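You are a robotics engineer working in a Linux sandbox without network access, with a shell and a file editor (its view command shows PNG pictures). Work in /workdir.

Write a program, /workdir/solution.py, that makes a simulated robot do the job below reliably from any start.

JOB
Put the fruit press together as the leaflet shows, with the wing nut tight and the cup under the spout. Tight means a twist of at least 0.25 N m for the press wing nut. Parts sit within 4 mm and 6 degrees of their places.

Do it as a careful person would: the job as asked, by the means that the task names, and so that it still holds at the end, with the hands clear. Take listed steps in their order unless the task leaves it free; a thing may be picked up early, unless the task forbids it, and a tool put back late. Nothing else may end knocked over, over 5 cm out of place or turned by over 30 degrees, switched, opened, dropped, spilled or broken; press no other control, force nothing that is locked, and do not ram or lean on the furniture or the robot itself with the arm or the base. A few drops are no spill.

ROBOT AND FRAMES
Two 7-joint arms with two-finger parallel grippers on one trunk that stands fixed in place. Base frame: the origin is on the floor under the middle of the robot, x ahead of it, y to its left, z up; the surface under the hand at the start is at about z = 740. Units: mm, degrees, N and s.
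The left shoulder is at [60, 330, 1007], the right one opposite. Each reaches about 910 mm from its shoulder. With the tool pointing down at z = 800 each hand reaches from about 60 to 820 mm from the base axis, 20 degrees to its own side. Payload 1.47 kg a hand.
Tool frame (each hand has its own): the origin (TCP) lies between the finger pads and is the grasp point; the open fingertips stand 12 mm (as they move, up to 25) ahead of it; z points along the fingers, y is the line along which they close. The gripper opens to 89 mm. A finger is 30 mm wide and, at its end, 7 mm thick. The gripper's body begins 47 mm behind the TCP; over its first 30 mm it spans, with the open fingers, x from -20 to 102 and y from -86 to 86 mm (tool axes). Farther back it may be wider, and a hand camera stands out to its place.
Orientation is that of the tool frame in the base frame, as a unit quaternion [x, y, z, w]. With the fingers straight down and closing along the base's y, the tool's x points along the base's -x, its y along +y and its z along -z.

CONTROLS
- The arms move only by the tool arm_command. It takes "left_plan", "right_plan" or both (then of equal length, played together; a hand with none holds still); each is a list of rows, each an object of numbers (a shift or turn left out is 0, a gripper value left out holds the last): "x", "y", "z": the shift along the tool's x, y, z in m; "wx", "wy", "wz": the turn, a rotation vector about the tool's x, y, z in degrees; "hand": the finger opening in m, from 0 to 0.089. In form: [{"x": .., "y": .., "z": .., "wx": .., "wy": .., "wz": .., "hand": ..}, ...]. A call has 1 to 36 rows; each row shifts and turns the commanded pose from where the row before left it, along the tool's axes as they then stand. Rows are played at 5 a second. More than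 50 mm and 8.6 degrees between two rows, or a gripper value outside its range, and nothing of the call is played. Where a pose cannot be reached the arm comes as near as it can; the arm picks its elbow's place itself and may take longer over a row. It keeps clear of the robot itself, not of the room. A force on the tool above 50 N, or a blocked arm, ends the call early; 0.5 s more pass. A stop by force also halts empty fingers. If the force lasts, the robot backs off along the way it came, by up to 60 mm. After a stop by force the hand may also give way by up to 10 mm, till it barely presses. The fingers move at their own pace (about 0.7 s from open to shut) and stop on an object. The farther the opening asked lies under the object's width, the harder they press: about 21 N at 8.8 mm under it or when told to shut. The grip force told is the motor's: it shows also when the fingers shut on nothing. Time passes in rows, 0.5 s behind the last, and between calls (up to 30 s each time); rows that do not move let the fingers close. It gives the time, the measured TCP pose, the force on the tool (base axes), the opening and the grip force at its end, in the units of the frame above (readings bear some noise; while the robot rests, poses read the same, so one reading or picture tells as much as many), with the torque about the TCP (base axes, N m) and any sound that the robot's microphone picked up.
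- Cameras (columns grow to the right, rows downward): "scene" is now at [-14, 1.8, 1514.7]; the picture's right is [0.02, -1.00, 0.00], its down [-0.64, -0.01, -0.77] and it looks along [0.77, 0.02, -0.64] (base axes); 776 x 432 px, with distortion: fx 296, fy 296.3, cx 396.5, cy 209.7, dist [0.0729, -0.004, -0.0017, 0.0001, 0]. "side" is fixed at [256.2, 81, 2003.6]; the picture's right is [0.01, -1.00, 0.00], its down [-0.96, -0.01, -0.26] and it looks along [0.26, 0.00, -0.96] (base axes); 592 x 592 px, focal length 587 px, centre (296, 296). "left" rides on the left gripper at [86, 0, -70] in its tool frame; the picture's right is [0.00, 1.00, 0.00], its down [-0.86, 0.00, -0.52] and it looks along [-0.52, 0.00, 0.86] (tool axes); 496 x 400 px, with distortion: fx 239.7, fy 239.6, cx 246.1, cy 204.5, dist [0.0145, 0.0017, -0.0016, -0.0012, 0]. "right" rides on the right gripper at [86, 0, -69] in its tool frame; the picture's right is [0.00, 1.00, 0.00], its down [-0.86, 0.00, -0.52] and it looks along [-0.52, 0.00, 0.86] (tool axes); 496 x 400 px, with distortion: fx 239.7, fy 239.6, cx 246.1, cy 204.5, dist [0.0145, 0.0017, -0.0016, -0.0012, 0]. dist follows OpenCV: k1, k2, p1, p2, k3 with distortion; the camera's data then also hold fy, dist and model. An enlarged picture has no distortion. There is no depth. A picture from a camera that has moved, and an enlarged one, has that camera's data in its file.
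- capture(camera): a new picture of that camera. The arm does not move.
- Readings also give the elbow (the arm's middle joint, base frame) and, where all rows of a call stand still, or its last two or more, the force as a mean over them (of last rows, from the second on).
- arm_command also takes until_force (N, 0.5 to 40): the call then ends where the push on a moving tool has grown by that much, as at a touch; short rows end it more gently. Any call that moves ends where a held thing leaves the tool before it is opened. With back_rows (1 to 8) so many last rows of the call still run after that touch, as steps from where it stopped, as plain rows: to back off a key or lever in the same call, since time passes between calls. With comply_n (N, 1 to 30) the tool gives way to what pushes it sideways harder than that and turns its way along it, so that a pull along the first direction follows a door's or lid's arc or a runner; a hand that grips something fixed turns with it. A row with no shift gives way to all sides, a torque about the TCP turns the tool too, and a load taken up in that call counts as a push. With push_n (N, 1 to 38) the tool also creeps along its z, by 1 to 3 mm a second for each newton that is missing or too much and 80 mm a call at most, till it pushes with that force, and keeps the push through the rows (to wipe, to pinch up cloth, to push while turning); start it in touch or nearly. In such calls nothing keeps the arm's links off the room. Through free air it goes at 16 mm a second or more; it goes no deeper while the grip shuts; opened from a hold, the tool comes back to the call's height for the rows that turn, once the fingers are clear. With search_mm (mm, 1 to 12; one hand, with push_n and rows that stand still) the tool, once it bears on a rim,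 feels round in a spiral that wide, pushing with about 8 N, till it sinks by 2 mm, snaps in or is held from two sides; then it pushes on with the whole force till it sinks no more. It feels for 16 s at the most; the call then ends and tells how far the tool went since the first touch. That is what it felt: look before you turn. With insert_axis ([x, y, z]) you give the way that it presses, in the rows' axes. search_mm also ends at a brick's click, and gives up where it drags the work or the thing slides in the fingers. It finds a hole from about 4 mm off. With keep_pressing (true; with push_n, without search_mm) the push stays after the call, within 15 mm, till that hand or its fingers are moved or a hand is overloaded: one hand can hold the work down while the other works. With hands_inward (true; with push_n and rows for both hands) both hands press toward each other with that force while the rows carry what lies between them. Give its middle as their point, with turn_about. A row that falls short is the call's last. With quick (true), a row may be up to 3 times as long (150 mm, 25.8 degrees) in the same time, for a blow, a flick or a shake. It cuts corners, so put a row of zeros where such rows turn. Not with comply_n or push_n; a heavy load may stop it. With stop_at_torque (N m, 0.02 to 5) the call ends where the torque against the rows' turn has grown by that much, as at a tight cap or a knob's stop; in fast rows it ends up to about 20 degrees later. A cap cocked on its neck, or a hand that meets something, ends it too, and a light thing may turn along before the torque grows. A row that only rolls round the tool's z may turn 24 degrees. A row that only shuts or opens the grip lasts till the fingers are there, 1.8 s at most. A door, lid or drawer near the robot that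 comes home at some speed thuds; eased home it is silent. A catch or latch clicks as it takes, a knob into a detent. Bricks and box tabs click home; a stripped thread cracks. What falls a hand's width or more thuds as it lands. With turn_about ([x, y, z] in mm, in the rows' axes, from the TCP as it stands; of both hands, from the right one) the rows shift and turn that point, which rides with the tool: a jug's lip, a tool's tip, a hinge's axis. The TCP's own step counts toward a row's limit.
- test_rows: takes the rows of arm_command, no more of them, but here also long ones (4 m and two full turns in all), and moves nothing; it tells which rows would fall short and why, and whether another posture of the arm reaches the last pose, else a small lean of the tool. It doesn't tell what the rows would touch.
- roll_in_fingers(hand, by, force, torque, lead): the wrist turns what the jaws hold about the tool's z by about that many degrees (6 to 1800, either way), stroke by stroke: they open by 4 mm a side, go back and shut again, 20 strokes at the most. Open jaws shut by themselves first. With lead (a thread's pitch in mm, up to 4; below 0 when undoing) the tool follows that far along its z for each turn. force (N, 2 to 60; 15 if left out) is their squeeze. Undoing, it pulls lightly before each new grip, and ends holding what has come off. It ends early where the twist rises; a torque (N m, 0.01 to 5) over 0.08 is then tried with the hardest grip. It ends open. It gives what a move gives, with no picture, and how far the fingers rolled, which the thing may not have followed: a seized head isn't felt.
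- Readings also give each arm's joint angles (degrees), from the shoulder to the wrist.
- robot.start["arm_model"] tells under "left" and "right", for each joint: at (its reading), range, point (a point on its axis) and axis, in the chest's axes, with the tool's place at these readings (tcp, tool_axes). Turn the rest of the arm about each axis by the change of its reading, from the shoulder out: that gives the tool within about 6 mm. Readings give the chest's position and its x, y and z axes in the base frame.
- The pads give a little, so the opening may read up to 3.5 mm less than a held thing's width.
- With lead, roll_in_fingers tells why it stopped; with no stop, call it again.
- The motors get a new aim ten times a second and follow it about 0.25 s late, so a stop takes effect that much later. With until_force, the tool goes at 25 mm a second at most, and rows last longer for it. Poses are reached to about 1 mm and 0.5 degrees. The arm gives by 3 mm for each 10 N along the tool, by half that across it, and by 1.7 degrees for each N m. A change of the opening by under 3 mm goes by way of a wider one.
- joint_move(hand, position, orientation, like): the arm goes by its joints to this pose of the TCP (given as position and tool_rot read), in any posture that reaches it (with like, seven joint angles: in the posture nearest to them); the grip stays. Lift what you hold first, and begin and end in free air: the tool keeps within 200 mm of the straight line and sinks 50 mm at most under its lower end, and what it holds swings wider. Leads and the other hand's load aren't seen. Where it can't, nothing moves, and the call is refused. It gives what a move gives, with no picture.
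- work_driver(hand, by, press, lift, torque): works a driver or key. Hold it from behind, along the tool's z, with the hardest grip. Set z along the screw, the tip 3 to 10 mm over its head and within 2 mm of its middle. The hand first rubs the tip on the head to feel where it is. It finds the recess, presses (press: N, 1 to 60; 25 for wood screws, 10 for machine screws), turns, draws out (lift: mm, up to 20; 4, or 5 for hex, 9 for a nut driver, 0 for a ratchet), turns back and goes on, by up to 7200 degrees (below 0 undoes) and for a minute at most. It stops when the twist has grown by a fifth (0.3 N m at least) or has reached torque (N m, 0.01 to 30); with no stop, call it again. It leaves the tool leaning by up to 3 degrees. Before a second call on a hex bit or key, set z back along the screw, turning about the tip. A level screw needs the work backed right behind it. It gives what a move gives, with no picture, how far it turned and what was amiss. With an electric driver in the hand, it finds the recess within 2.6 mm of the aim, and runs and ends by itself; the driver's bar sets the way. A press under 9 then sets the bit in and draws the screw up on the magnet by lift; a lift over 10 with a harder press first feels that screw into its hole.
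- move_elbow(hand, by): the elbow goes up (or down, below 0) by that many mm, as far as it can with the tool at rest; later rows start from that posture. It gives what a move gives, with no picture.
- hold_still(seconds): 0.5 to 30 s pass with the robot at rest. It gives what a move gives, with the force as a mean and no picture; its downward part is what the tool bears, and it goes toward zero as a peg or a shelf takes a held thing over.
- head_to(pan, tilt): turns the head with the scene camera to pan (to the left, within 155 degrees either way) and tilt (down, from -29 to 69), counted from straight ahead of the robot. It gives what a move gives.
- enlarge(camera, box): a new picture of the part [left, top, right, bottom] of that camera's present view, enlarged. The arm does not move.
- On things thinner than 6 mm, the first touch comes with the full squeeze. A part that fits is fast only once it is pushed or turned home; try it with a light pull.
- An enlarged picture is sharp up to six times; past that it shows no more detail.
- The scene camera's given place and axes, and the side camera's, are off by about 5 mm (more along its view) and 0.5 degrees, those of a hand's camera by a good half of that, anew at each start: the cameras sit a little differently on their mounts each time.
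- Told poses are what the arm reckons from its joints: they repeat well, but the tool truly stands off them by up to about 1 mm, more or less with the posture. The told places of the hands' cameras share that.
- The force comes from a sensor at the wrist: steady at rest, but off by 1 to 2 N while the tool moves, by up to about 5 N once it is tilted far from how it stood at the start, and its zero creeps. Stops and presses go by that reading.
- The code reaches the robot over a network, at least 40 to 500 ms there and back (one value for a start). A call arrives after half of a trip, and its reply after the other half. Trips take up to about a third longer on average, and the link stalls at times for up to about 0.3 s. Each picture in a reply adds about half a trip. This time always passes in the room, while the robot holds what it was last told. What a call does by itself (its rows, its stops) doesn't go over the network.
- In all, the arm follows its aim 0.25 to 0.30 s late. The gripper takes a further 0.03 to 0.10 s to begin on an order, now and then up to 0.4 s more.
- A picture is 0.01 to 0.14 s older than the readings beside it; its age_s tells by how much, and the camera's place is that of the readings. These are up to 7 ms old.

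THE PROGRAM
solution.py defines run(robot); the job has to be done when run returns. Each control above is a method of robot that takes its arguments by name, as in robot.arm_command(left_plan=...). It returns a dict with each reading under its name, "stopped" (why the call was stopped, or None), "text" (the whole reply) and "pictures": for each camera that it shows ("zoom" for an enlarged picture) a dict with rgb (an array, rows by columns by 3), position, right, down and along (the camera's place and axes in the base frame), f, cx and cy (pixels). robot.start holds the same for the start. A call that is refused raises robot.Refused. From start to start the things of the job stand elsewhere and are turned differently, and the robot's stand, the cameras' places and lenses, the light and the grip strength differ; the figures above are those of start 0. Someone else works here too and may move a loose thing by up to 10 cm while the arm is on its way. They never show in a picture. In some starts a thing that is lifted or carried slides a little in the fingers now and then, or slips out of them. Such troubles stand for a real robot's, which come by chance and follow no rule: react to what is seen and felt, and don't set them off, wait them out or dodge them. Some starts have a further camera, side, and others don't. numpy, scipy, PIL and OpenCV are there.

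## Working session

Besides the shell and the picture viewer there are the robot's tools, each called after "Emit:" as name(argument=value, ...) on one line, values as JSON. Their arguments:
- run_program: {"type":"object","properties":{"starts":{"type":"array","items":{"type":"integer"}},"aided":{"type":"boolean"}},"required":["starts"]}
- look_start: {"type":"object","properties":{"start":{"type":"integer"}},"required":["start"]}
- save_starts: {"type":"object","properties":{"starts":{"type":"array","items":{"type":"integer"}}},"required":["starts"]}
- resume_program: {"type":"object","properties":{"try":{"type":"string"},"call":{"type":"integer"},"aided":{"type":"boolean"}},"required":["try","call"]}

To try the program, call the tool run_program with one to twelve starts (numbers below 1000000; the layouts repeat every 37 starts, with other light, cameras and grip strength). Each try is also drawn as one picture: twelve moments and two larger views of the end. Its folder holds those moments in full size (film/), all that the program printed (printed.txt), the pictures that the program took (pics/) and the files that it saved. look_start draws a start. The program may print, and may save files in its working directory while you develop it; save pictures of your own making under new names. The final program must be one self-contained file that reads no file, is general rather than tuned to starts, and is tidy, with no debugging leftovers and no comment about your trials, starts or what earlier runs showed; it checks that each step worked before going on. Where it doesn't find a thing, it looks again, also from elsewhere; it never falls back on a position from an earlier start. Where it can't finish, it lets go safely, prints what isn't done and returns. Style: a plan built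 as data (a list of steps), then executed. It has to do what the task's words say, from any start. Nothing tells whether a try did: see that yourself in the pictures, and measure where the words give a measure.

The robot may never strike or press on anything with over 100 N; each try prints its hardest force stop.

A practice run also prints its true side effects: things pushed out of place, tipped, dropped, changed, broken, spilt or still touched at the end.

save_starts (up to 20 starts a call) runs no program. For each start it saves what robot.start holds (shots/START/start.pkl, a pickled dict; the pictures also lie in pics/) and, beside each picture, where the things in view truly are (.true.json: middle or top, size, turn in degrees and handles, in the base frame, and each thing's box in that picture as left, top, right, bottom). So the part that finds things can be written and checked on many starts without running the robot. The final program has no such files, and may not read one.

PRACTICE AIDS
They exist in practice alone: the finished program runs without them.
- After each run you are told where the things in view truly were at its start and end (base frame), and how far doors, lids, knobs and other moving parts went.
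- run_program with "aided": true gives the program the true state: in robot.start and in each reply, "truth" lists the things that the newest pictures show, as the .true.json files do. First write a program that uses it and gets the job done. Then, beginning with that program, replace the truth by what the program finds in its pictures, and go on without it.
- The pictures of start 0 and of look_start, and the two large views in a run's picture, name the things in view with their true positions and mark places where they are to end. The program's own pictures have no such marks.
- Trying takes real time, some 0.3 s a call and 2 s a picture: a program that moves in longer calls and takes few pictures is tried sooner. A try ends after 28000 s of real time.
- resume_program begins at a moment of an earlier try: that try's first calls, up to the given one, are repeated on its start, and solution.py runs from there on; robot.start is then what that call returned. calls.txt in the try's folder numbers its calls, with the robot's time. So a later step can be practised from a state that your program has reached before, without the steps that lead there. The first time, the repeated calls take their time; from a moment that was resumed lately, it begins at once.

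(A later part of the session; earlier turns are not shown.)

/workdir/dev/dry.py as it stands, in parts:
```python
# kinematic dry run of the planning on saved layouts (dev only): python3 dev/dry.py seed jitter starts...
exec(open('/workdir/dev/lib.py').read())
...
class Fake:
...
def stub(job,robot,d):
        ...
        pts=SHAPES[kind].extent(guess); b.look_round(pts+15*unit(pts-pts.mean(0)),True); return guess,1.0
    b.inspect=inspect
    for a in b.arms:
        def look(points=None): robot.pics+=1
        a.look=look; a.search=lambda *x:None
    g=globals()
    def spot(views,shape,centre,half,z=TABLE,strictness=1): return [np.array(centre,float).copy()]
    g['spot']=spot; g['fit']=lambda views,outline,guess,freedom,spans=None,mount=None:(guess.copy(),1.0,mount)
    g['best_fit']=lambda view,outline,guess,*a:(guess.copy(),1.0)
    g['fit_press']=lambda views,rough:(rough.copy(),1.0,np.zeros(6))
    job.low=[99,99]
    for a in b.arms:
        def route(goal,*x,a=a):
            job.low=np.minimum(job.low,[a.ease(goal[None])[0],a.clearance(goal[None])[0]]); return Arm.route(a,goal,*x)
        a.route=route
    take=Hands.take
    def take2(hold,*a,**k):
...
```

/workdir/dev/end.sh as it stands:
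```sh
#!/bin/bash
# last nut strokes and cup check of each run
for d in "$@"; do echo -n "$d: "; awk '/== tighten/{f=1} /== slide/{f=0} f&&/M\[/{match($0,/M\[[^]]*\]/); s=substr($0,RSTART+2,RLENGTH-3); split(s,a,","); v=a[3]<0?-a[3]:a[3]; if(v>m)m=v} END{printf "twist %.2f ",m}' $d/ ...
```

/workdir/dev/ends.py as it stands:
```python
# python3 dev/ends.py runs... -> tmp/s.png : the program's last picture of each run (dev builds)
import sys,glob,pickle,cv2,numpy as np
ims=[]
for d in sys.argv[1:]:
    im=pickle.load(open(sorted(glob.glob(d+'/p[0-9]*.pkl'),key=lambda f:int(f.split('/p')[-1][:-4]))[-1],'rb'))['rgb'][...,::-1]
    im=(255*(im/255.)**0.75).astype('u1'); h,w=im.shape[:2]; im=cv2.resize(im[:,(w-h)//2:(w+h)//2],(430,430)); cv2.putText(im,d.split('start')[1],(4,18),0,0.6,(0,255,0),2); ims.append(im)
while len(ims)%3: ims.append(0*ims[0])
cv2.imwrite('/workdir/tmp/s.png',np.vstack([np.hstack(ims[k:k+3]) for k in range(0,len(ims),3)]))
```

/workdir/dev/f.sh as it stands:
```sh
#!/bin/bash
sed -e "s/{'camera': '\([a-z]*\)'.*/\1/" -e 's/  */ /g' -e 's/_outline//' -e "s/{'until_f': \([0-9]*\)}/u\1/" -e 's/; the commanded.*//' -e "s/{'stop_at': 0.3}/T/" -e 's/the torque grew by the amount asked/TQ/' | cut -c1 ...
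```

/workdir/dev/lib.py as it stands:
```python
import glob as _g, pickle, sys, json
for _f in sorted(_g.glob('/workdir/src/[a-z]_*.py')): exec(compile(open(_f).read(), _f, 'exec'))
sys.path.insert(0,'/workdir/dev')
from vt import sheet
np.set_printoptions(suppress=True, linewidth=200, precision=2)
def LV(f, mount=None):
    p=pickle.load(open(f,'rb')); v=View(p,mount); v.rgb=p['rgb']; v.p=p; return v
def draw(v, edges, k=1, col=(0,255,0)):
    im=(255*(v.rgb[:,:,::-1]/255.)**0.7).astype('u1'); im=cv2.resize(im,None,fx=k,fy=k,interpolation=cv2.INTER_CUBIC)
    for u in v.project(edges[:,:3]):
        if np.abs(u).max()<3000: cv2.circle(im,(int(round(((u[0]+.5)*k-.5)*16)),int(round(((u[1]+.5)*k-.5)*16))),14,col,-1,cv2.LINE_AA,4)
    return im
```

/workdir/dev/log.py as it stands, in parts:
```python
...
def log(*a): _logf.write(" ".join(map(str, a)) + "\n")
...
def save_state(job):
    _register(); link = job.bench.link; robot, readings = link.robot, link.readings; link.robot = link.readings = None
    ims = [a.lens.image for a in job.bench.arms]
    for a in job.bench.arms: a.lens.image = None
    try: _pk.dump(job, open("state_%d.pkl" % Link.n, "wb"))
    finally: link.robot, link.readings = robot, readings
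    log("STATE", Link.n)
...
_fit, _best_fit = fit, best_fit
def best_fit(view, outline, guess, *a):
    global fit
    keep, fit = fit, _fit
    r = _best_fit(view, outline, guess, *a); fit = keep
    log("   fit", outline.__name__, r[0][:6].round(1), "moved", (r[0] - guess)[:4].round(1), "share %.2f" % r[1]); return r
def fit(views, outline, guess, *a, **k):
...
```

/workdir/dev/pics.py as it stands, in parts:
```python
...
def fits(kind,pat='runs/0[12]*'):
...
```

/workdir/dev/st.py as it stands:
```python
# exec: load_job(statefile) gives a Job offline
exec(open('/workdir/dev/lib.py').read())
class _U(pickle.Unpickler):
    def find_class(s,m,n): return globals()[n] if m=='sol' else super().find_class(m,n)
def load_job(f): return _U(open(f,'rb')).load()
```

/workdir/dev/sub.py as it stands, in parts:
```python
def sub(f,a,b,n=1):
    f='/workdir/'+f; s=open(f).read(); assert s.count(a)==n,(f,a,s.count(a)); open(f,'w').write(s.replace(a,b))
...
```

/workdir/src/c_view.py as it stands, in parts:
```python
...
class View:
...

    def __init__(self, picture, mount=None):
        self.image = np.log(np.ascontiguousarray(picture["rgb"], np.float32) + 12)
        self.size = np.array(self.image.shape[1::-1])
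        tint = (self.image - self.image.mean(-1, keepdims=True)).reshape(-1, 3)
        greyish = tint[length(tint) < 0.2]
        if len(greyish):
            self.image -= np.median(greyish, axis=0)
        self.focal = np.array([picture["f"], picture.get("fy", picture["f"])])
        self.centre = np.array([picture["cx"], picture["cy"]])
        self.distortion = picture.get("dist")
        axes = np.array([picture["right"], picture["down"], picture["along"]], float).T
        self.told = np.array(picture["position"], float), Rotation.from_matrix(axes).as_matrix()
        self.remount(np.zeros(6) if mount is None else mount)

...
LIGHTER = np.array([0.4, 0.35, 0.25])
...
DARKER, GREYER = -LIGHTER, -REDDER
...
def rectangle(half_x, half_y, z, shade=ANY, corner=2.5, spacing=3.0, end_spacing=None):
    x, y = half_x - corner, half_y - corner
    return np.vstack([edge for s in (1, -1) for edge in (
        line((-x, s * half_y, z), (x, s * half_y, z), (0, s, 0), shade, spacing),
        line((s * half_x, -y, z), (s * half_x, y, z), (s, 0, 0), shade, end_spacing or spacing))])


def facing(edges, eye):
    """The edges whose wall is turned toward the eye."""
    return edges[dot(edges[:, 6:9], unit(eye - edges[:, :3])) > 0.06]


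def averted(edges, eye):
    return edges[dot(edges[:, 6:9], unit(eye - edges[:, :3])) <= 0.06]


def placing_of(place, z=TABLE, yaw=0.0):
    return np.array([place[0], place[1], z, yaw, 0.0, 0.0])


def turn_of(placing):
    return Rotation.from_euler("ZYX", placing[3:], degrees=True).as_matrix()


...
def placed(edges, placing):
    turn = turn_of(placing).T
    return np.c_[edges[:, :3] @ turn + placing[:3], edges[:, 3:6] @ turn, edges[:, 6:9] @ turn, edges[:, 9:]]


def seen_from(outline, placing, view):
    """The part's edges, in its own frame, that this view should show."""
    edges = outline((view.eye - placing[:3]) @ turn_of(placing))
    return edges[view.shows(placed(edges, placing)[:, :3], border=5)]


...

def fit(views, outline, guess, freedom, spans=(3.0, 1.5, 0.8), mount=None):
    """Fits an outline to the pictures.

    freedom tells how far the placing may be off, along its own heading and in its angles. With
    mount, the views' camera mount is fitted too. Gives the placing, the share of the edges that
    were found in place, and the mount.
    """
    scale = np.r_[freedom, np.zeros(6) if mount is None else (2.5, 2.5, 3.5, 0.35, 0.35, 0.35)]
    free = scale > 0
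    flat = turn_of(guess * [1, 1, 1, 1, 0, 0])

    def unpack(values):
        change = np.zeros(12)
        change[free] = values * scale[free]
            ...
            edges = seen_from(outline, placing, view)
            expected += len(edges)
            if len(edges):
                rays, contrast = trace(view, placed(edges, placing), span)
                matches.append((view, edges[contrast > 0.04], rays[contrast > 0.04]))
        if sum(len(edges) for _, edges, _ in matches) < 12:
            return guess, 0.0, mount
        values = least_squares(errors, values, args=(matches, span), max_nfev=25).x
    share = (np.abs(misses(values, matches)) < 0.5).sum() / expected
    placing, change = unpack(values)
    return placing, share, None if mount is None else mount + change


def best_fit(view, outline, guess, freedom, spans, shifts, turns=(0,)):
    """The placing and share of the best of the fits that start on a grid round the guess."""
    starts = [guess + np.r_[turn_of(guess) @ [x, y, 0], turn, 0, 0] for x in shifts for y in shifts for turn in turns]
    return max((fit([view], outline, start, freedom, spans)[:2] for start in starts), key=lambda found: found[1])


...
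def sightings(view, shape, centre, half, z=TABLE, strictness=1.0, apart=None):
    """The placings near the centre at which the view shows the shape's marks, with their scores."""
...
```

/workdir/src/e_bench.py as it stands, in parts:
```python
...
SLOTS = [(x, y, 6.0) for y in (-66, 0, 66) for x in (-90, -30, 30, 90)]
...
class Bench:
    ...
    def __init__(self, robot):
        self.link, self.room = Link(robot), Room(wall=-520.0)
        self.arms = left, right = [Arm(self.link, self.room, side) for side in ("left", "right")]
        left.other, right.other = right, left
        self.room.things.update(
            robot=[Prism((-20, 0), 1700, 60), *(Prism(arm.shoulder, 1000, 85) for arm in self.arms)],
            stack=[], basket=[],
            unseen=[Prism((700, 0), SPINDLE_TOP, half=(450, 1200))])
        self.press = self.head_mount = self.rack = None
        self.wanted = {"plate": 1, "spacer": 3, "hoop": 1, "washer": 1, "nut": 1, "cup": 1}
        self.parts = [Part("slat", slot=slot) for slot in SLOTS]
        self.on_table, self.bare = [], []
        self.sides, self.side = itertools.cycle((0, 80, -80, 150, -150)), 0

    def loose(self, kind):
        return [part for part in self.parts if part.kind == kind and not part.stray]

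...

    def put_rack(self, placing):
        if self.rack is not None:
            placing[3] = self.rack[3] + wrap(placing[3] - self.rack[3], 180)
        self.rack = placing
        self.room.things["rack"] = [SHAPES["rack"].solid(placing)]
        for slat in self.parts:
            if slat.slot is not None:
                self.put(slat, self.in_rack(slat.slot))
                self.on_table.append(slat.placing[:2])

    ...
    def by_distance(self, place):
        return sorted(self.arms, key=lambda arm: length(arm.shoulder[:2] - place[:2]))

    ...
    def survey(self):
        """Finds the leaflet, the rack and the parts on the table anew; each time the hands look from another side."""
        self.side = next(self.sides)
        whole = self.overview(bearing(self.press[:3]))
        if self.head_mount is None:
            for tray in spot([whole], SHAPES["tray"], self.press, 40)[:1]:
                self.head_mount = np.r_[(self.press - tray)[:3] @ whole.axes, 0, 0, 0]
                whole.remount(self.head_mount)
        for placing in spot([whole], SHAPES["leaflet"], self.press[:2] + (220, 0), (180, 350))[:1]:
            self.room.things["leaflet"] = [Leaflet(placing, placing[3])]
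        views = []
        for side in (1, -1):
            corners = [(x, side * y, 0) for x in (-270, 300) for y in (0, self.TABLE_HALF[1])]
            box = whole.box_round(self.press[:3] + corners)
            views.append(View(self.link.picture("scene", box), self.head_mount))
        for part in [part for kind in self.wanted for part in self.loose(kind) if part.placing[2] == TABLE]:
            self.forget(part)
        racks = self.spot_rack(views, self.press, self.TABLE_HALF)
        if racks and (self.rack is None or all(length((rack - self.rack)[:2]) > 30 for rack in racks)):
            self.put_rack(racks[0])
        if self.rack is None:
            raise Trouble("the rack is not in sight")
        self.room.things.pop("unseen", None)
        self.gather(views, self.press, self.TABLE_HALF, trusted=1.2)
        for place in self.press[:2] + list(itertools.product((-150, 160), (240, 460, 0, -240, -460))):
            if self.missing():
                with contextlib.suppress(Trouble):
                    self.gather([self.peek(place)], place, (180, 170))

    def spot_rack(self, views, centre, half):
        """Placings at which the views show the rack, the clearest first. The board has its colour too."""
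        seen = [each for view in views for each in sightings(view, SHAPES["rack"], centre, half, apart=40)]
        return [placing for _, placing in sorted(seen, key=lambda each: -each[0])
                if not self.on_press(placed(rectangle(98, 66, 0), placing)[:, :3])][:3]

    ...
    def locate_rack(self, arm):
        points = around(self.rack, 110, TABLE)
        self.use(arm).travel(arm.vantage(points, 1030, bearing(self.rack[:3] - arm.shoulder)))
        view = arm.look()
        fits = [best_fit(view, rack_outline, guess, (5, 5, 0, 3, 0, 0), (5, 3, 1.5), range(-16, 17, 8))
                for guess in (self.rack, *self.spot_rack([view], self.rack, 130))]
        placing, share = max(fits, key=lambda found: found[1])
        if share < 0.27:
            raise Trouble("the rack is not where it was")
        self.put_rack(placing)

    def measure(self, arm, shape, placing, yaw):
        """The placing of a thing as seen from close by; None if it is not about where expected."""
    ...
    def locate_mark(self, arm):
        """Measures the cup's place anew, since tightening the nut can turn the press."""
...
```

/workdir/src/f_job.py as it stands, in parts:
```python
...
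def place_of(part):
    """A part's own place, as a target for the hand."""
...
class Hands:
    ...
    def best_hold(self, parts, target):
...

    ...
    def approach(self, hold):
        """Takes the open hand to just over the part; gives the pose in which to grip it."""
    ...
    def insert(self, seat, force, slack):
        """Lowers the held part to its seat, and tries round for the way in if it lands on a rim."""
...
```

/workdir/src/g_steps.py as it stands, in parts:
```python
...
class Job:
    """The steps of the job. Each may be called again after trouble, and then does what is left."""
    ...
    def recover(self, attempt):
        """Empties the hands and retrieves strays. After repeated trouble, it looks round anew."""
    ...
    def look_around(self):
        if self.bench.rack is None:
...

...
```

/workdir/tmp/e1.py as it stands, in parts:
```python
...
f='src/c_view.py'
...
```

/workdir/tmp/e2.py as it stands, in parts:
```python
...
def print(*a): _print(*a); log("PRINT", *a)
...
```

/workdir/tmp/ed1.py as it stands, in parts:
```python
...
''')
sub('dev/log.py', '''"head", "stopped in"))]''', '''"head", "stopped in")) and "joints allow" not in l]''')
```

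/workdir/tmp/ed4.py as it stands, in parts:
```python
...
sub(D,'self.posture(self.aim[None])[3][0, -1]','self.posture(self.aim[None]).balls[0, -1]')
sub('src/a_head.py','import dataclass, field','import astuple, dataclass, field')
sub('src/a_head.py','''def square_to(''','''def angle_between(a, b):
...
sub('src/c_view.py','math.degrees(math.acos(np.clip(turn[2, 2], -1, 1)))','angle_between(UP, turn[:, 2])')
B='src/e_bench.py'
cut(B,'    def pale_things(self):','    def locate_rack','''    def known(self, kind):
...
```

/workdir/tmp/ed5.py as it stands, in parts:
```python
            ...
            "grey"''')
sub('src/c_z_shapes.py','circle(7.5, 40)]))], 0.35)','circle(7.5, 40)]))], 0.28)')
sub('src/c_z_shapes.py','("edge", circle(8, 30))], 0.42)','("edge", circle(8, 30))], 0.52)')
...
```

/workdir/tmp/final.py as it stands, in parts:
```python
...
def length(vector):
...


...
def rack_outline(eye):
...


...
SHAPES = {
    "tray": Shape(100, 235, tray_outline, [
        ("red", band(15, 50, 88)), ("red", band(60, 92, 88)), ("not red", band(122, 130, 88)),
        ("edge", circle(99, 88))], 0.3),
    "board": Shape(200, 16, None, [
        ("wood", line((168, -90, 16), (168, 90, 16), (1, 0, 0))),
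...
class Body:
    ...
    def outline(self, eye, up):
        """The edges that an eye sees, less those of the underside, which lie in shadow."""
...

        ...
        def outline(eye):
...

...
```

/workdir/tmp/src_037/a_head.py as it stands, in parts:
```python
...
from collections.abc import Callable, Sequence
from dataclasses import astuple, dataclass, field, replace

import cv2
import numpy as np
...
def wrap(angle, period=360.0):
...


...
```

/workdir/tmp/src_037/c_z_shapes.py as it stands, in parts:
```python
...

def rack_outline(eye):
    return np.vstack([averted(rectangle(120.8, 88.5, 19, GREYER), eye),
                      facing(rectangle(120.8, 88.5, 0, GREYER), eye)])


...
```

View /workdir/tmp/s.png

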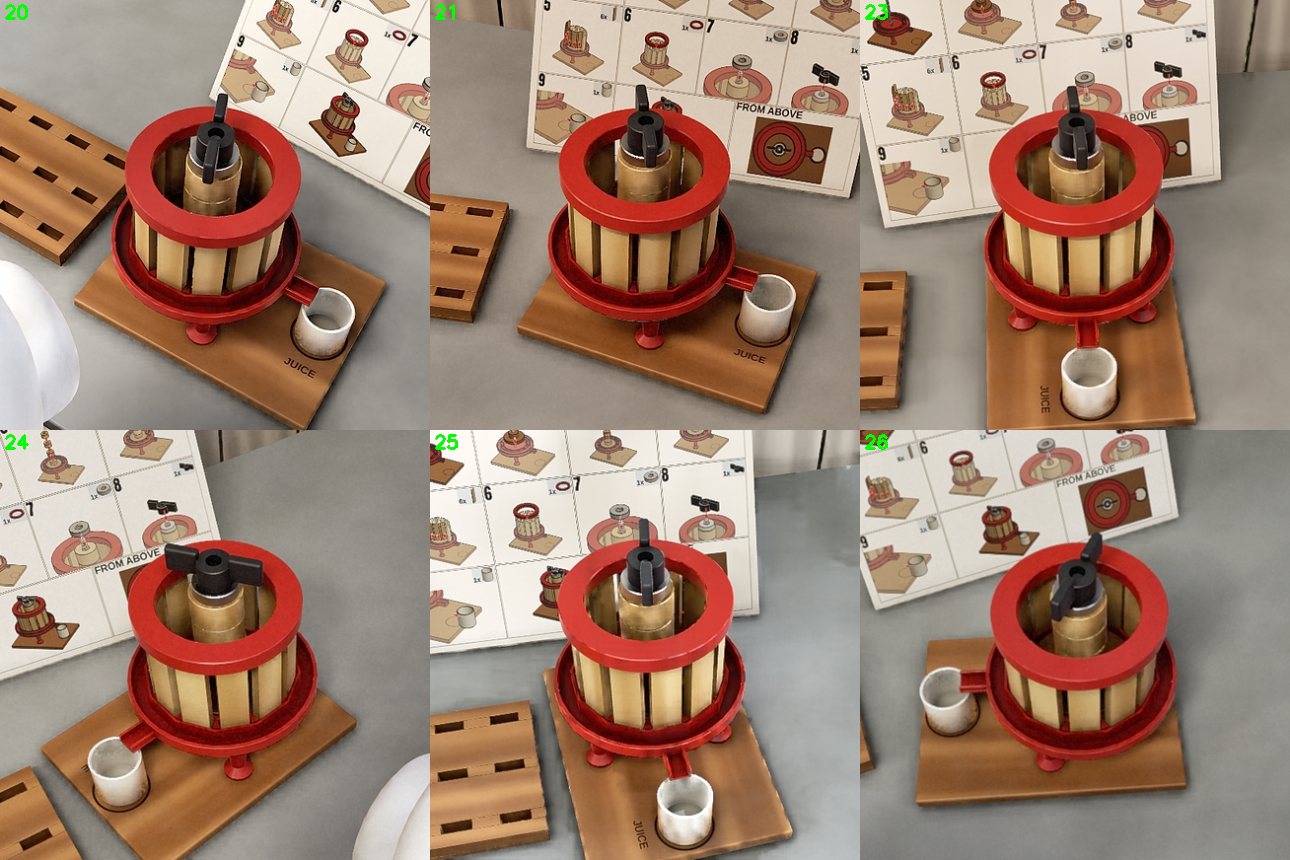

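```bash
cd /workdir; grep -B16 -A14 "PRINT stand slat 1 " runs/038_start24/log.txt | dev/f.sh 125; echo; grep -h "share 0.[0-4]" runs/038_start2[013456]/log.txt | awk '{print $2}' | sort | uniq -c; for k in plate spacer hoop washer cup slat rack; do echo $k $(grep -h "fit ${k}_outline" runs/038_start2[013456]/log.txt | awk '{print $NF}' | sort -n | head -12); done
```

```text
 fit rack [447.1 35.8 740. 90.1 0. 0. ] moved [11.3 -3. 0. 0.1] share 0.41
 fit rack [459.6 35.8 740. 90.1 0. 0. ] moved [15.8 1.6 0. 0.1] share 0.42
 fit rack [392.8 35.7 740. 90. 0. 0. ] moved [-10.3 1.5 0. 0. ] share 0.39
 fit rack [402.5 68.1 740. 180. 0. 0. ] moved [-6.8 -6.8 0. 3. ] share 0.27
 #119 t260 l n4 p[435.8, 38.4, 1129.5] e[-37.8 -0.1 0.1] F[-0.5, -0.3, 0.1] M[0.05, -0.07, -0.02] w89.0 
 #120 joint_move {'hand': 'left', 'position': [187.0, 602.0, 1200.0]}
 #121 joint_move {'hand': 'right', 'position': [394.0, -54.0, 1130.0]}
 #122 t267 r n7 p[394.6, -55.3, 895.2] e[90.2 -0. 0.2] F[0.1, 0.1, -0.5] M[-0.01, 0.02, 0.0] w34.6 
 #123 enlarge right
 fit slat [385.6 -57.7 746. 90.3 -0. -0.1] moved [-8.2 -3.3 0. 0.2] share 0.33
 #124 t271 r n7 p[459.3, 35.9, 1030.2] e[42.5 -0.2 -0.2] F[0.1, 0.1, -0.6] M[-0.02, 0.02, 0.0] w34.6 
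 #125 capture right
 fit rack [448.2 34.6 740. 89.8 0. 0. ] moved [-11.4 -1.1 0. -0.3] share 0.34
 fit rack [436.3 34.7 740. 89.8 0. 0. ] moved [-9.3 -2.8 0. -0.2] share 0.41
 fit rack [404.4 66.8 740. -0.2 0. 0. ] moved [-9.9 -5.2 0. -0.2] share 0.30
 fit rack [395.8 34.8 740. 89.9 0. 0. ] moved [ 3.5 -2.7 0. -0.1] share 0.33
PRINT stand slat 1 in its pocket: the slat is not where it was
 #126 t277 r n4 p[443.2, 20.2, 1130.7] e[42.5 -0.2 -0.2] F[0.4, 0.1, -0.5] M[-0.01, 0.06, 0.01] w34.6 
 #127 joint_move {'hand': 'right', 'position': [187.0, -602.0, 1200.0]}
 #128 joint_move {'hand': 'left', 'position': [436.0, 35.0, 1130.0]}
 #129 t285 l n4 p[436.1, 34.6, 1030.5] e[-38.2 -0.1 -0.3] F[-0.3, -0.4, 0.3] M[0.06, -0.04, -0.02] w89.0 
 #130 capture left
 fit rack [434.7 36. 740. 90. 0. 0. ] moved [-1.6 1.3 0. 0.3] share 0.48
 fit rack [434.7 36. 740. 90. 0. 0. ] moved [-9.6 -0.4 0. 0. ] share 0.48
 fit rack [405.6 35.9 740. 90.1 0. 0. ] moved [5.1 2.7 0. 0.1] share 0.43
 fit rack [402.6 68.4 740. 180.1 0. 0. ] moved [-7.2 -5.7 0. 3.1] share 0.30
 #131 t295 l n4 p[435.9, 34.8, 1130.1] e[-38.2 -0.1 -0.3] F[-0.3, -0.4, 0.5] M[0.06, -0.05, -0.02] w89.0 
 #132 joint_move {'hand': 'left', 'position': [187.0, 602.0, 1200.0]}
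 #133 joint_move {'hand': 'right', 'position': [369.0, -54.0, 1130.0]}
 #134 t303 r n7 p[368.5, -53.9, 895.7] e[89.8 0. 0. ] F[0.3, 0.2, -0.6] M[-0.04, 0.03, 0.01] w34.6 
 #135 enlarge right

      3 nut_outline
      1 plate_outline
     32 rack_outline
      1 slat_outline
      3 spacer_outline
      2 tray_outline
plate 0.07 0.74 0.76 0.77 0.79 0.80 0.81 0.88 0.89 0.90 0.90 0.91
spacer 0.00 0.47 0.49 0.51 0.51 0.52 0.57 0.65 0.65 0.66 0.68 0.69
hoop 0.57 0.57 0.58 0.58 0.60 0.61 0.64 0.74 0.78 0.79 0.82 0.82
washer 0.71 0.86 0.88 0.88 0.92 0.92 0.93 0.93 0.93 0.94 0.94 0.94
cup 0.70 0.71 0.78 0.81 0.83 0.84 0.84 0.89 0.89 0.92 0.93 0.95
slat 0.33 0.80 0.86 0.86 0.87 0.87 0.88 0.88 0.88 0.88 0.88 0.88
rack 0.23 0.24 0.26 0.27 0.29 0.29 0.30 0.30 0.30 0.33 0.33 0.34
```

```bash
cd /workdir; cat > tmp/n3.py <<'P'
exec(open('/workdir/dev/st.py').read()); exec(open('/workdir/dev/pics.py').read())
seen=set(); ims=[]
for v,p,s,c in fits('rack','runs/038_start24'):
    if v.name in seen: continue
    seen.add(v.name); q=placing_of((435,35),yaw=90); print(v.name,p,s)
    ims.append(draw(v,placed(seen_from(rack_outline,q,v),q),1))
cv2.imwrite('tmp/s.png',np.hstack(ims[:3]))
P
python3 tmp/n3.py; grep -B8 -A1 "#119 " runs/038_start24/log.txt | dev/f.sh
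```

```text
038_start24:118 [447.1  35.8 740.   90.1   0.    0. ] 0.41
038_start24:125 [448.2  34.6 740.   89.8   0.    0. ] 0.34
038_start24:130 [434.7  36.  740.   90.    0.    0. ] 0.48
 #115 joint_move {'hand': 'right', 'position': [187.0, -602.0, 1200.0]}
 #116 joint_move {'hand': 'left', 'position': [436.0, 39.0, 1130.0]}
 #117 t250 l n4 p[436.1, 38.1, 1030.1] e[-37.8 -0.1 0.1] F[-0.5, -0.2, 0.4] M[0.03, -0.08, -0.02] w89.0 
 #118 capture left
 fit rack [447.1 35.8 740. 90.1 0. 0. ] moved [11.3 -3. 0. 0.1] share 0.41
 fit rack [459.6 35.8 740. 90.1 0. 0. ] moved [15.8 1.6 0. 0.1] share 0.42
 fit rack [392.8 35.7 740. 90. 0. 0. ] moved [-10.3 1.5 0. 0. ] share 0.39
 fit rack [402.5 68.1 740. 180. 0. 0. ] moved [-6.8 -6.8 0. 3. ] share 0.27
 #119 t260 l n4 p[435.8, 38.4, 1129.5] e[-37.8 -0.1 0.1] F[-0.5, -0.3, 0.1] M[0.05, -0.07, -0.02] w89.0 
 #120 joint_move {'hand': 'left', 'position': [187.0, 602.0, 1200.0]}
```

View /workdir/tmp/s.png

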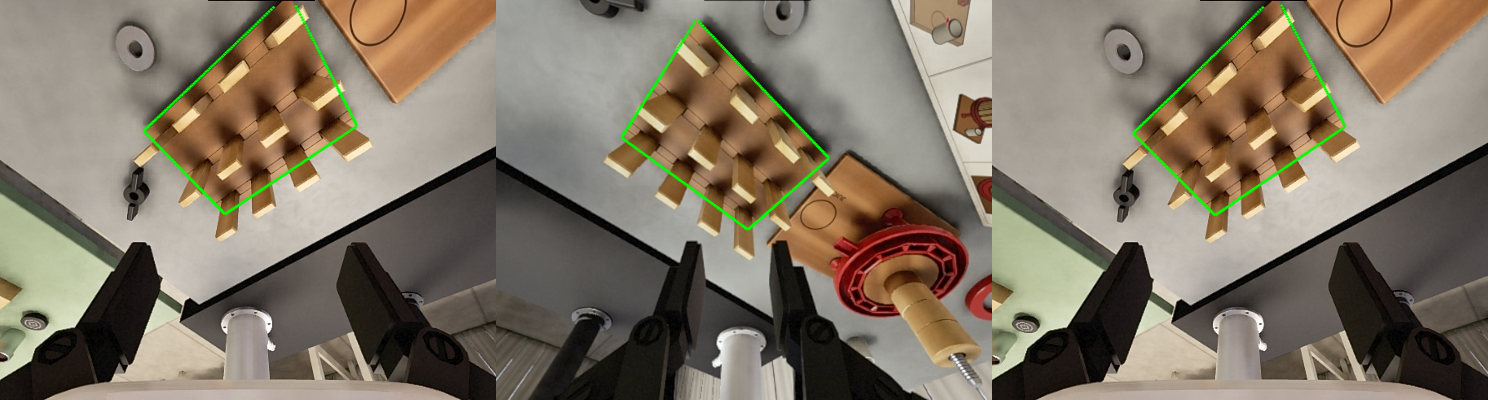

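```bash
cd /workdir; cat > tmp/n3.py <<'P'
exec(open('/workdir/dev/st.py').read()); exec(open('/workdir/dev/pics.py').read())
import time
TOP=rectangle(14.5,5,114.5,corner=2,spacing=4,end_spacing=2)
def loaded(eye): return np.vstack([rack_outline(eye),*(TOP+np.r_[s,np.zeros(9)] for s in SLOTS)])
seen=set(); k=0
for v,p,s,c in fits('rack','runs/0[23]*'):
    run=v.name.split(':')[0]
    if run in seen and run!='038_start24' or v.name in seen: continue
    seen|={run,v.name}; k+=1
    if k%2!=int(sys.argv[1]) or (k%4>1 and not run.startswith('038')): continue
    gs=[p]+[g for _,g in sorted(sightings(v,SHAPES['rack'],p,130,apart=40),key=lambda e:-e[0])][:3]
    res=[]
    for o in (rack_outline,loaded):
        t=time.time()
        F=[fit([v],o,g+np.r_[turn_of(g)@[x,y,0],0,0,0],(5,5,0,3,0,0),(5,3,1.5))[:2] for g in gs for x in range(-16,17,8) for y in range(-16,17,8)]
        b=max(F,key=lambda f:f[1]); w=max(f[1] for f in F if length((f[0]-b[0])[:2])>6)
        res.append((b,w,time.time()-t))
    print(v.name,'old %.2f/%.2f new %.2f/%.2f'%(res[0][0][1],res[0][1],res[1][0][1],res[1][1]),(res[1][0][0]-res[0][0][0])[:2].round(1),'%.0fs'%res[1][2],flush=True)
P
export OMP_NUM_THREADS=1; timeout 400 python3 tmp/n3.py 0 > tmp/d1.txt 2>&1 & timeout 400 python3 tmp/n3.py 1 > tmp/d2.txt 2>&1; wait; sort tmp/d1.txt tmp/d2.txt
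```

```text
020_start0:97 old 0.49/0.34 new 0.47/0.33 [-0.1  0.1] 5s
021_start12:82 old 0.49/0.42 new 0.45/0.34 [-0.3  0.1] 5s
021_start5:84 old 0.43/0.38 new 0.47/0.31 [-0.1  0.2] 5s
022_start44:83 old 0.41/0.36 new 0.39/0.31 [-0.5 -0.2] 5s
022_start47:96 old 0.49/0.31 new 0.35/0.27 [-0.9  0.2] 5s
023_start40:86 old 0.38/0.29 new 0.35/0.24 [-1.1  0.2] 5s
023_start43:86 old 0.34/0.31 new 0.37/0.24 [-0.8  0.4] 5s
023_start50:87 old 0.42/0.34 new 0.41/0.29 [-1.2  0.4] 5s
024_start38:81 old 0.44/0.40 new 0.43/0.31 [-0.3  0. ] 5s
024_start53:108 old 0.55/0.40 new 0.41/0.34 [-0.7  0.2] 5s
024_start54:76 old 0.43/0.32 new 0.38/0.24 [-0.7  0.2] 4s
029_start74:37 old 0.46/0.38 new 0.48/0.29 [0.2 0. ] 4s
029_start77:35 old 0.45/0.35 new 0.37/0.34 [-1.3  0.2] 4s
031_start76:144 old 0.44/0.33 new 0.46/0.27 [-0.7  0.1] 4s
031_start79:243 old 0.39/0.35 new 0.39/0.26 [-0.9  0.2] 4s
032_start74:168 old 0.48/0.36 new 0.49/0.29 [ 0.1 -0. ] 4s
032_start77:170 old 0.47/0.34 new 0.37/0.34 [-1.   0.1] 5s
034_start77:93 old 0.43/0.32 new 0.39/0.33 [-0.7  0.2] 5s
034_start86:80 old 0.39/0.34 new 0.37/0.27 [-0.4  0.4] 5s
036_start45:99 old 0.52/0.32 new 0.42/0.24 [-0.2  0.3] 5s
036_start48:115 old 0.48/0.37 new 0.48/0.28 [ 0. -0.] 5s
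036_start9:84 old 0.37/0.34 new 0.34/0.26 [-0.8  0.1] 5s
038_start20:81 old 0.43/0.34 new 0.38/0.32 [-1.   0.2] 5s
038_start21:103 old 0.37/0.30 new 0.36/0.30 [-0.7  0.4] 5s
038_start23:121 old 0.50/0.33 new 0.45/0.28 [-0.3 -0.1] 4s
038_start24:118 old 0.42/0.41 new 0.47/0.35 [-26.   -0.2] 4s
038_start24:125 old 0.41/0.34 new 0.38/0.33 [-1.9  0.2] 5s
038_start24:130 old 0.48/0.43 new 0.44/0.36 [-1.  -0.1] 4s
038_start25:80 old 0.58/0.38 new 0.51/0.30 [ 0.2 -0.1] 4s
038_start26:106 old 0.46/0.41 new 0.44/0.36 [-0.4 -0. ] 5s
```

```bash
cd /workdir; cat > tmp/n3.py <<'P'
exec(open('/workdir/dev/st.py').read()); exec(open('/workdir/dev/pics.py').read())
import time,inspect
src=open('/workdir/src/c_view.py').read(); i=src.index('def fit(views'); j=src.index('def best_fit')
exec(src[i:j].replace('mount=None):','mount=None, faint=0.04, tol=0.5):').replace('> 0.04','> faint').replace('< 0.5)','< tol)'))
TOP=rectangle(14.5,5,114.5,LIGHTER*-1,corner=2,spacing=4,end_spacing=2); TOPA=rectangle(14.5,5,114.5,corner=2,spacing=4,end_spacing=2)
def loaded(eye): return np.vstack([rack_outline(eye),*(TOP+np.r_[s,np.zeros(9)] for s in SLOTS)])
def loadedA(eye): return np.vstack([rack_outline(eye),*(TOPA+np.r_[s,np.zeros(9)] for s in SLOTS)])
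want='022_start47:96 029_start77:35 032_start77:170 034_start77:93 038_start20:81 038_start21:103 038_start24:118 038_start24:125 038_start26:106 036_start9:84 023_start43:86 024_start53:108'.split()[int(sys.argv[1])::2]
for w in want:
    v,p,s,c=next(x for x in fits('rack','runs/'+w.split(':')[0]) if x[0].name==w)
    gs=[p]+[g for _,g in sorted(sightings(v,SHAPES['rack'],p,130,apart=40),key=lambda e:-e[0])][:3]
    out=[]
    for o,faint,tol in ((loadedA,0.12,1.0),(loaded,0.04,1.0),(loaded,0.1,1.0),(loaded,0.1,1.5)):
        F=[fit([v],o,g+np.r_[turn_of(g)@[x,y,0],0,0,0],(5,5,0,3,0,0),(5,3,1.5),None,faint,tol)[:2] for g in gs for x in range(-16,17,8) for y in range(-16,17,8)]
        b=max(F,key=lambda f:f[1]); x=max(f[1] for f in F if length((f[0]-b[0])[:2])>6)
        out.append('%.2f/%.2f %s'%(b[1],x,(b[0]-p)[:2].round().astype(int)))
    print(v.name,' | '.join(out),flush=True)
P
export OMP_NUM_THREADS=1; timeout 400 python3 tmp/n3.py 0 > tmp/d1.txt 2>&1 & timeout 400 python3 tmp/n3.py 1 > tmp/d2.txt 2>&1; wait; sort tmp/d1.txt tmp/d2.txt
```

```text
022_start47:96 0.60/0.36 [-1  0] | 0.64/0.38 [-1  0] | 0.62/0.36 [-1  0] | 0.76/0.48 [-1  0]
023_start43:86 0.62/0.32 [-1  0] | 0.65/0.34 [-1  1] | 0.62/0.30 [-1  1] | 0.74/0.40 [-1  1]
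024_start53:108 0.64/0.37 [-1  0] | 0.63/0.37 [-1  0] | 0.61/0.35 [-1  0] | 0.76/0.41 [-1  0]
029_start77:35 0.58/0.34 [-1  0] | 0.61/0.31 [-2  0] | 0.58/0.27 [-2  0] | 0.69/0.35 [-2  0]
032_start77:170 0.56/0.36 [-1  0] | 0.59/0.31 [-1  0] | 0.55/0.29 [-1  0] | 0.71/0.39 [-1  0]
034_start77:93 0.59/0.35 [-1  0] | 0.60/0.35 [-1  0] | 0.56/0.30 [-1  0] | 0.75/0.41 [-1  0]
036_start9:84 0.61/0.33 [-1  0] | 0.64/0.35 [-1  0] | 0.60/0.33 [-1  0] | 0.75/0.46 [-1  0]
038_start20:81 0.57/0.36 [-1  0] | 0.59/0.34 [-1  0] | 0.56/0.30 [-1  0] | 0.73/0.41 [-1  0]
038_start21:103 0.63/0.40 [-1  1] | 0.64/0.44 [-1  1] | 0.61/0.40 [-1  1] | 0.73/0.48 [-1  1]
038_start24:118 0.60/0.38 [-14   0] | 0.59/0.32 [-14   0] | 0.57/0.28 [-14   0] | 0.76/0.42 [-14   0]
038_start24:125 0.65/0.36 [-14   0] | 0.67/0.33 [-14   0] | 0.66/0.31 [-14   0] | 0.77/0.37 [-14   0]
038_start26:106 0.64/0.38 [0 0] | 0.63/0.38 [0 0] | 0.60/0.33 [0 0] | 0.79/0.41 [0 0]
```

```bash
cd /workdir; python3 - <<'P'
import sys; sys.path.insert(0,'dev')
from sub import sub
sub('src/c_view.py','def fit(views, outline, guess, freedom, spans=(3.0, 1.5, 0.8), mount=None):','def fit(views, outline, guess, freedom, spans=(3.0, 1.5, 0.8), mount=None, tolerance=0.5):')
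sub('src/c_view.py','''    were found in place, and the mount.''','''    were found within the tolerance, and the mount.''')
sub('src/c_view.py','< 0.5).sum() / expected','< tolerance).sum() / expected')
sub('src/c_view.py','spans, shifts, turns=(0,)):','spans, shifts, turns=(0,), tolerance=0.5):')
sub('src/c_view.py','''    return max((fit([view], outline, start, freedom, spans)[:2] for start in starts), key=lambda found: found[1])''',
'''    fits = [fit([view], outline, start, freedom, spans, None, tolerance)[:2] for start in starts]
    return max(fits, key=lambda found: found[1])''')
sub('src/c_z_shapes.py','''def rack_outline(eye):
    return np.vstack([averted(rectangle(120.8, 88.5, 19, GREYER), eye),
                      facing(rectangle(120.8, 88.5, 0, GREYER), eye)])
''','''def rack_outline(eye, slots=()):
    """The rack with the tops of the slats that stand in these slots."""
    top = rectangle(14.5, 5, 114.5, DARKER, corner=2, spacing=4, end_spacing=2)
    return np.vstack([averted(rectangle(120.8, 88.5, 19, GREYER), eye), facing(rectangle(120.8, 88.5, 0, GREYER), eye),
                      *(top + np.r_[slot, np.zeros(9)] for slot in slots)])
''')
sub('src/e_bench.py','''        view = arm.look()
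        fits = [best_fit(view, rack_outline, guess, (5, 5, 0, 3, 0, 0), (5, 3, 1.5), range(-16, 17, 8))
                for guess in (self.rack, *self.spot_rack([view], self.rack, 130))]
        placing, share = max(fits, key=lambda found: found[1])
        if share < 0.27:
''','''        view, outline = arm.look(), partial(rack_outline, slots=[part.slot for part in self.parts if part.slot])
        fits = [best_fit(view, outline, self.like_rack(guess), (5, 5, 0, 3, 0, 0), (5, 3, 1.5), range(-16, 17, 8),
                         tolerance=1.0) for guess in (self.rack, *self.spot_rack([view], self.rack, 130))]
        placing, share = max(fits, key=lambda found: found[1])
        if share < 0.4:
''')
sub('src/e_bench.py','''    def put_rack(self, placing):
        if self.rack is not None:
            placing[3] = self.rack[3] + wrap(placing[3] - self.rack[3], 180)
        self.rack = placing
''','''    def like_rack(self, placing):
        """A placing of the rack, which looks the same from both ends, with the slots kept as they are counted."""
        known = placing if self.rack is None else self.rack
        return placing_of(placing, yaw=known[3] + wrap(placing[3] - known[3], 180))

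    def put_rack(self, placing):
        self.rack = placing = self.like_rack(placing)
''')
sub('src/a_head.py','''from dataclasses import astuple, dataclass, field, replace
''','''from dataclasses import astuple, dataclass, field, replace
from functools import partial
''')
sub('dev/log.py','''def best_fit(view, outline, guess, *a):
    global fit
    keep, fit = fit, _fit
    r = _best_fit(view, outline, guess, *a); fit = keep
    log("   fit", outline.__name__,''','''def best_fit(view, outline, guess, *a, **k):
    global fit
    keep, fit = fit, _fit
    r = _best_fit(view, outline, guess, *a, **k); fit = keep
    log("   fit", getattr(outline, "func", outline).__name__,''')
sub('dev/dry.py',"lambda view,outline,guess,*a:","lambda view,outline,guess,*a,**k:")
P
awk 'length>120{print FILENAME":"FNR": "length}' src/*.py; grep -n "put_rack" src/*.py; cat > tmp/n3.py <<'P'
exec(open('/workdir/dev/st.py').read()); exec(open('/workdir/dev/pics.py').read())
# rack located with slats partly gone, and nut confirm
import types
for v,p,s,c in fits('rack','runs/038_start24'):
    if v.name.endswith('118') and abs(p[0]-447)<1:
        job=load_job('runs/038_start24/'+sorted((f.split('/')[-1] for f in _g.glob('runs/038_start24/state_*')),key=lambda f:int(f[6:-4]))[4]); b=job.bench
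        arm=b.arms[0]; b.use=lambda a:a; arm.travel=lambda *a:None; arm.vantage=lambda *a:None; arm.look=lambda *a:v
        print(b.rack); b.locate_rack(arm); print(b.rack, len(b.loose('slat')))
for v,p,s,c in fits('nut','runs/038_start22'):
    if int(v.name.split(':')[1])<90:
        arm.look=lambda *a:v; print(v.name,b.measure(arm,SHAPES['nut'],p,0))
P
python3 tmp/n3.py
```

```text
src/e_bench.py:94:    def put_rack(self, placing):
src/e_bench.py:217:            self.put_rack(racks[0])
src/e_bench.py:331:        self.put_rack(placing)
src/f_job.py:409:            self.bench.put_rack(moved(self.bench.rack, at(placing - self.bench.in_rack(slat.slot), 0)))
[435.84  38.74 740.    90.     0.     0.  ]
[433.44  35.63 740.    90.09   0.     0.  ] 12
038_start22:36 [261.51 479.22 740.    35.67   0.     0.  ]
038_start22:40 [261.5  479.17 740.    35.66   0.     0.  ]
038_start22:80 [261.32 479.29 740.    35.67   0.     0.  ]
038_start22:84 [261.57 479.31 740.    35.66   0.     0.  ]
```

```bash
cd /workdir; python3 - <<'P'
import sys; sys.path.insert(0,'dev')
from sub import sub
sub('src/e_bench.py','''        self.sides, self.side = itertools.cycle((0, 80, -80, 150, -150)), 0
''','''        self.side = -80.0
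''')
sub('src/e_bench.py','self.side = next(self.sides)','self.side = wrap(self.side + 80)')
P
cat > dev/perc.py <<'P'

_print = print
def print(*a): _print(*a); log("PRINT", *a)
def run(robot):
    job = Job(robot); b = job.bench; H = job.hands
    for attempt in range(3):
        try:
            if attempt: job.recover(attempt)
            job.look_around(); break
        except Exception as e: print("look", repr(e))
    else: return
    save_state(job)
    log("PARTS", [(p.kind, p.placing[:2].round().tolist()) for p in b.parts if p.kind != "slat"])
    todo = []
    for kind in ("plate", "spacer", "hoop", "washer", "nut", "cup", "slat"):
        part = b.loose(kind)[-1]
        todo.append(H.best_hold([part], place_of(part)))
    for hold in sorted(filter(None, todo), key=lambda h: h.arm.side, reverse=True):
        try:
            if hold.part.kind == "slat": b.locate_rack(hold.arm)
            H.approach(hold)
        except Exception as e: print(hold.part.kind, repr(e))
    try: b.locate_mark(b.by_distance(b.press)[0])
    except Exception as e: print("mark", repr(e))
P
dev/mk.sh dev/perc.py
```

```text
(no output)
```

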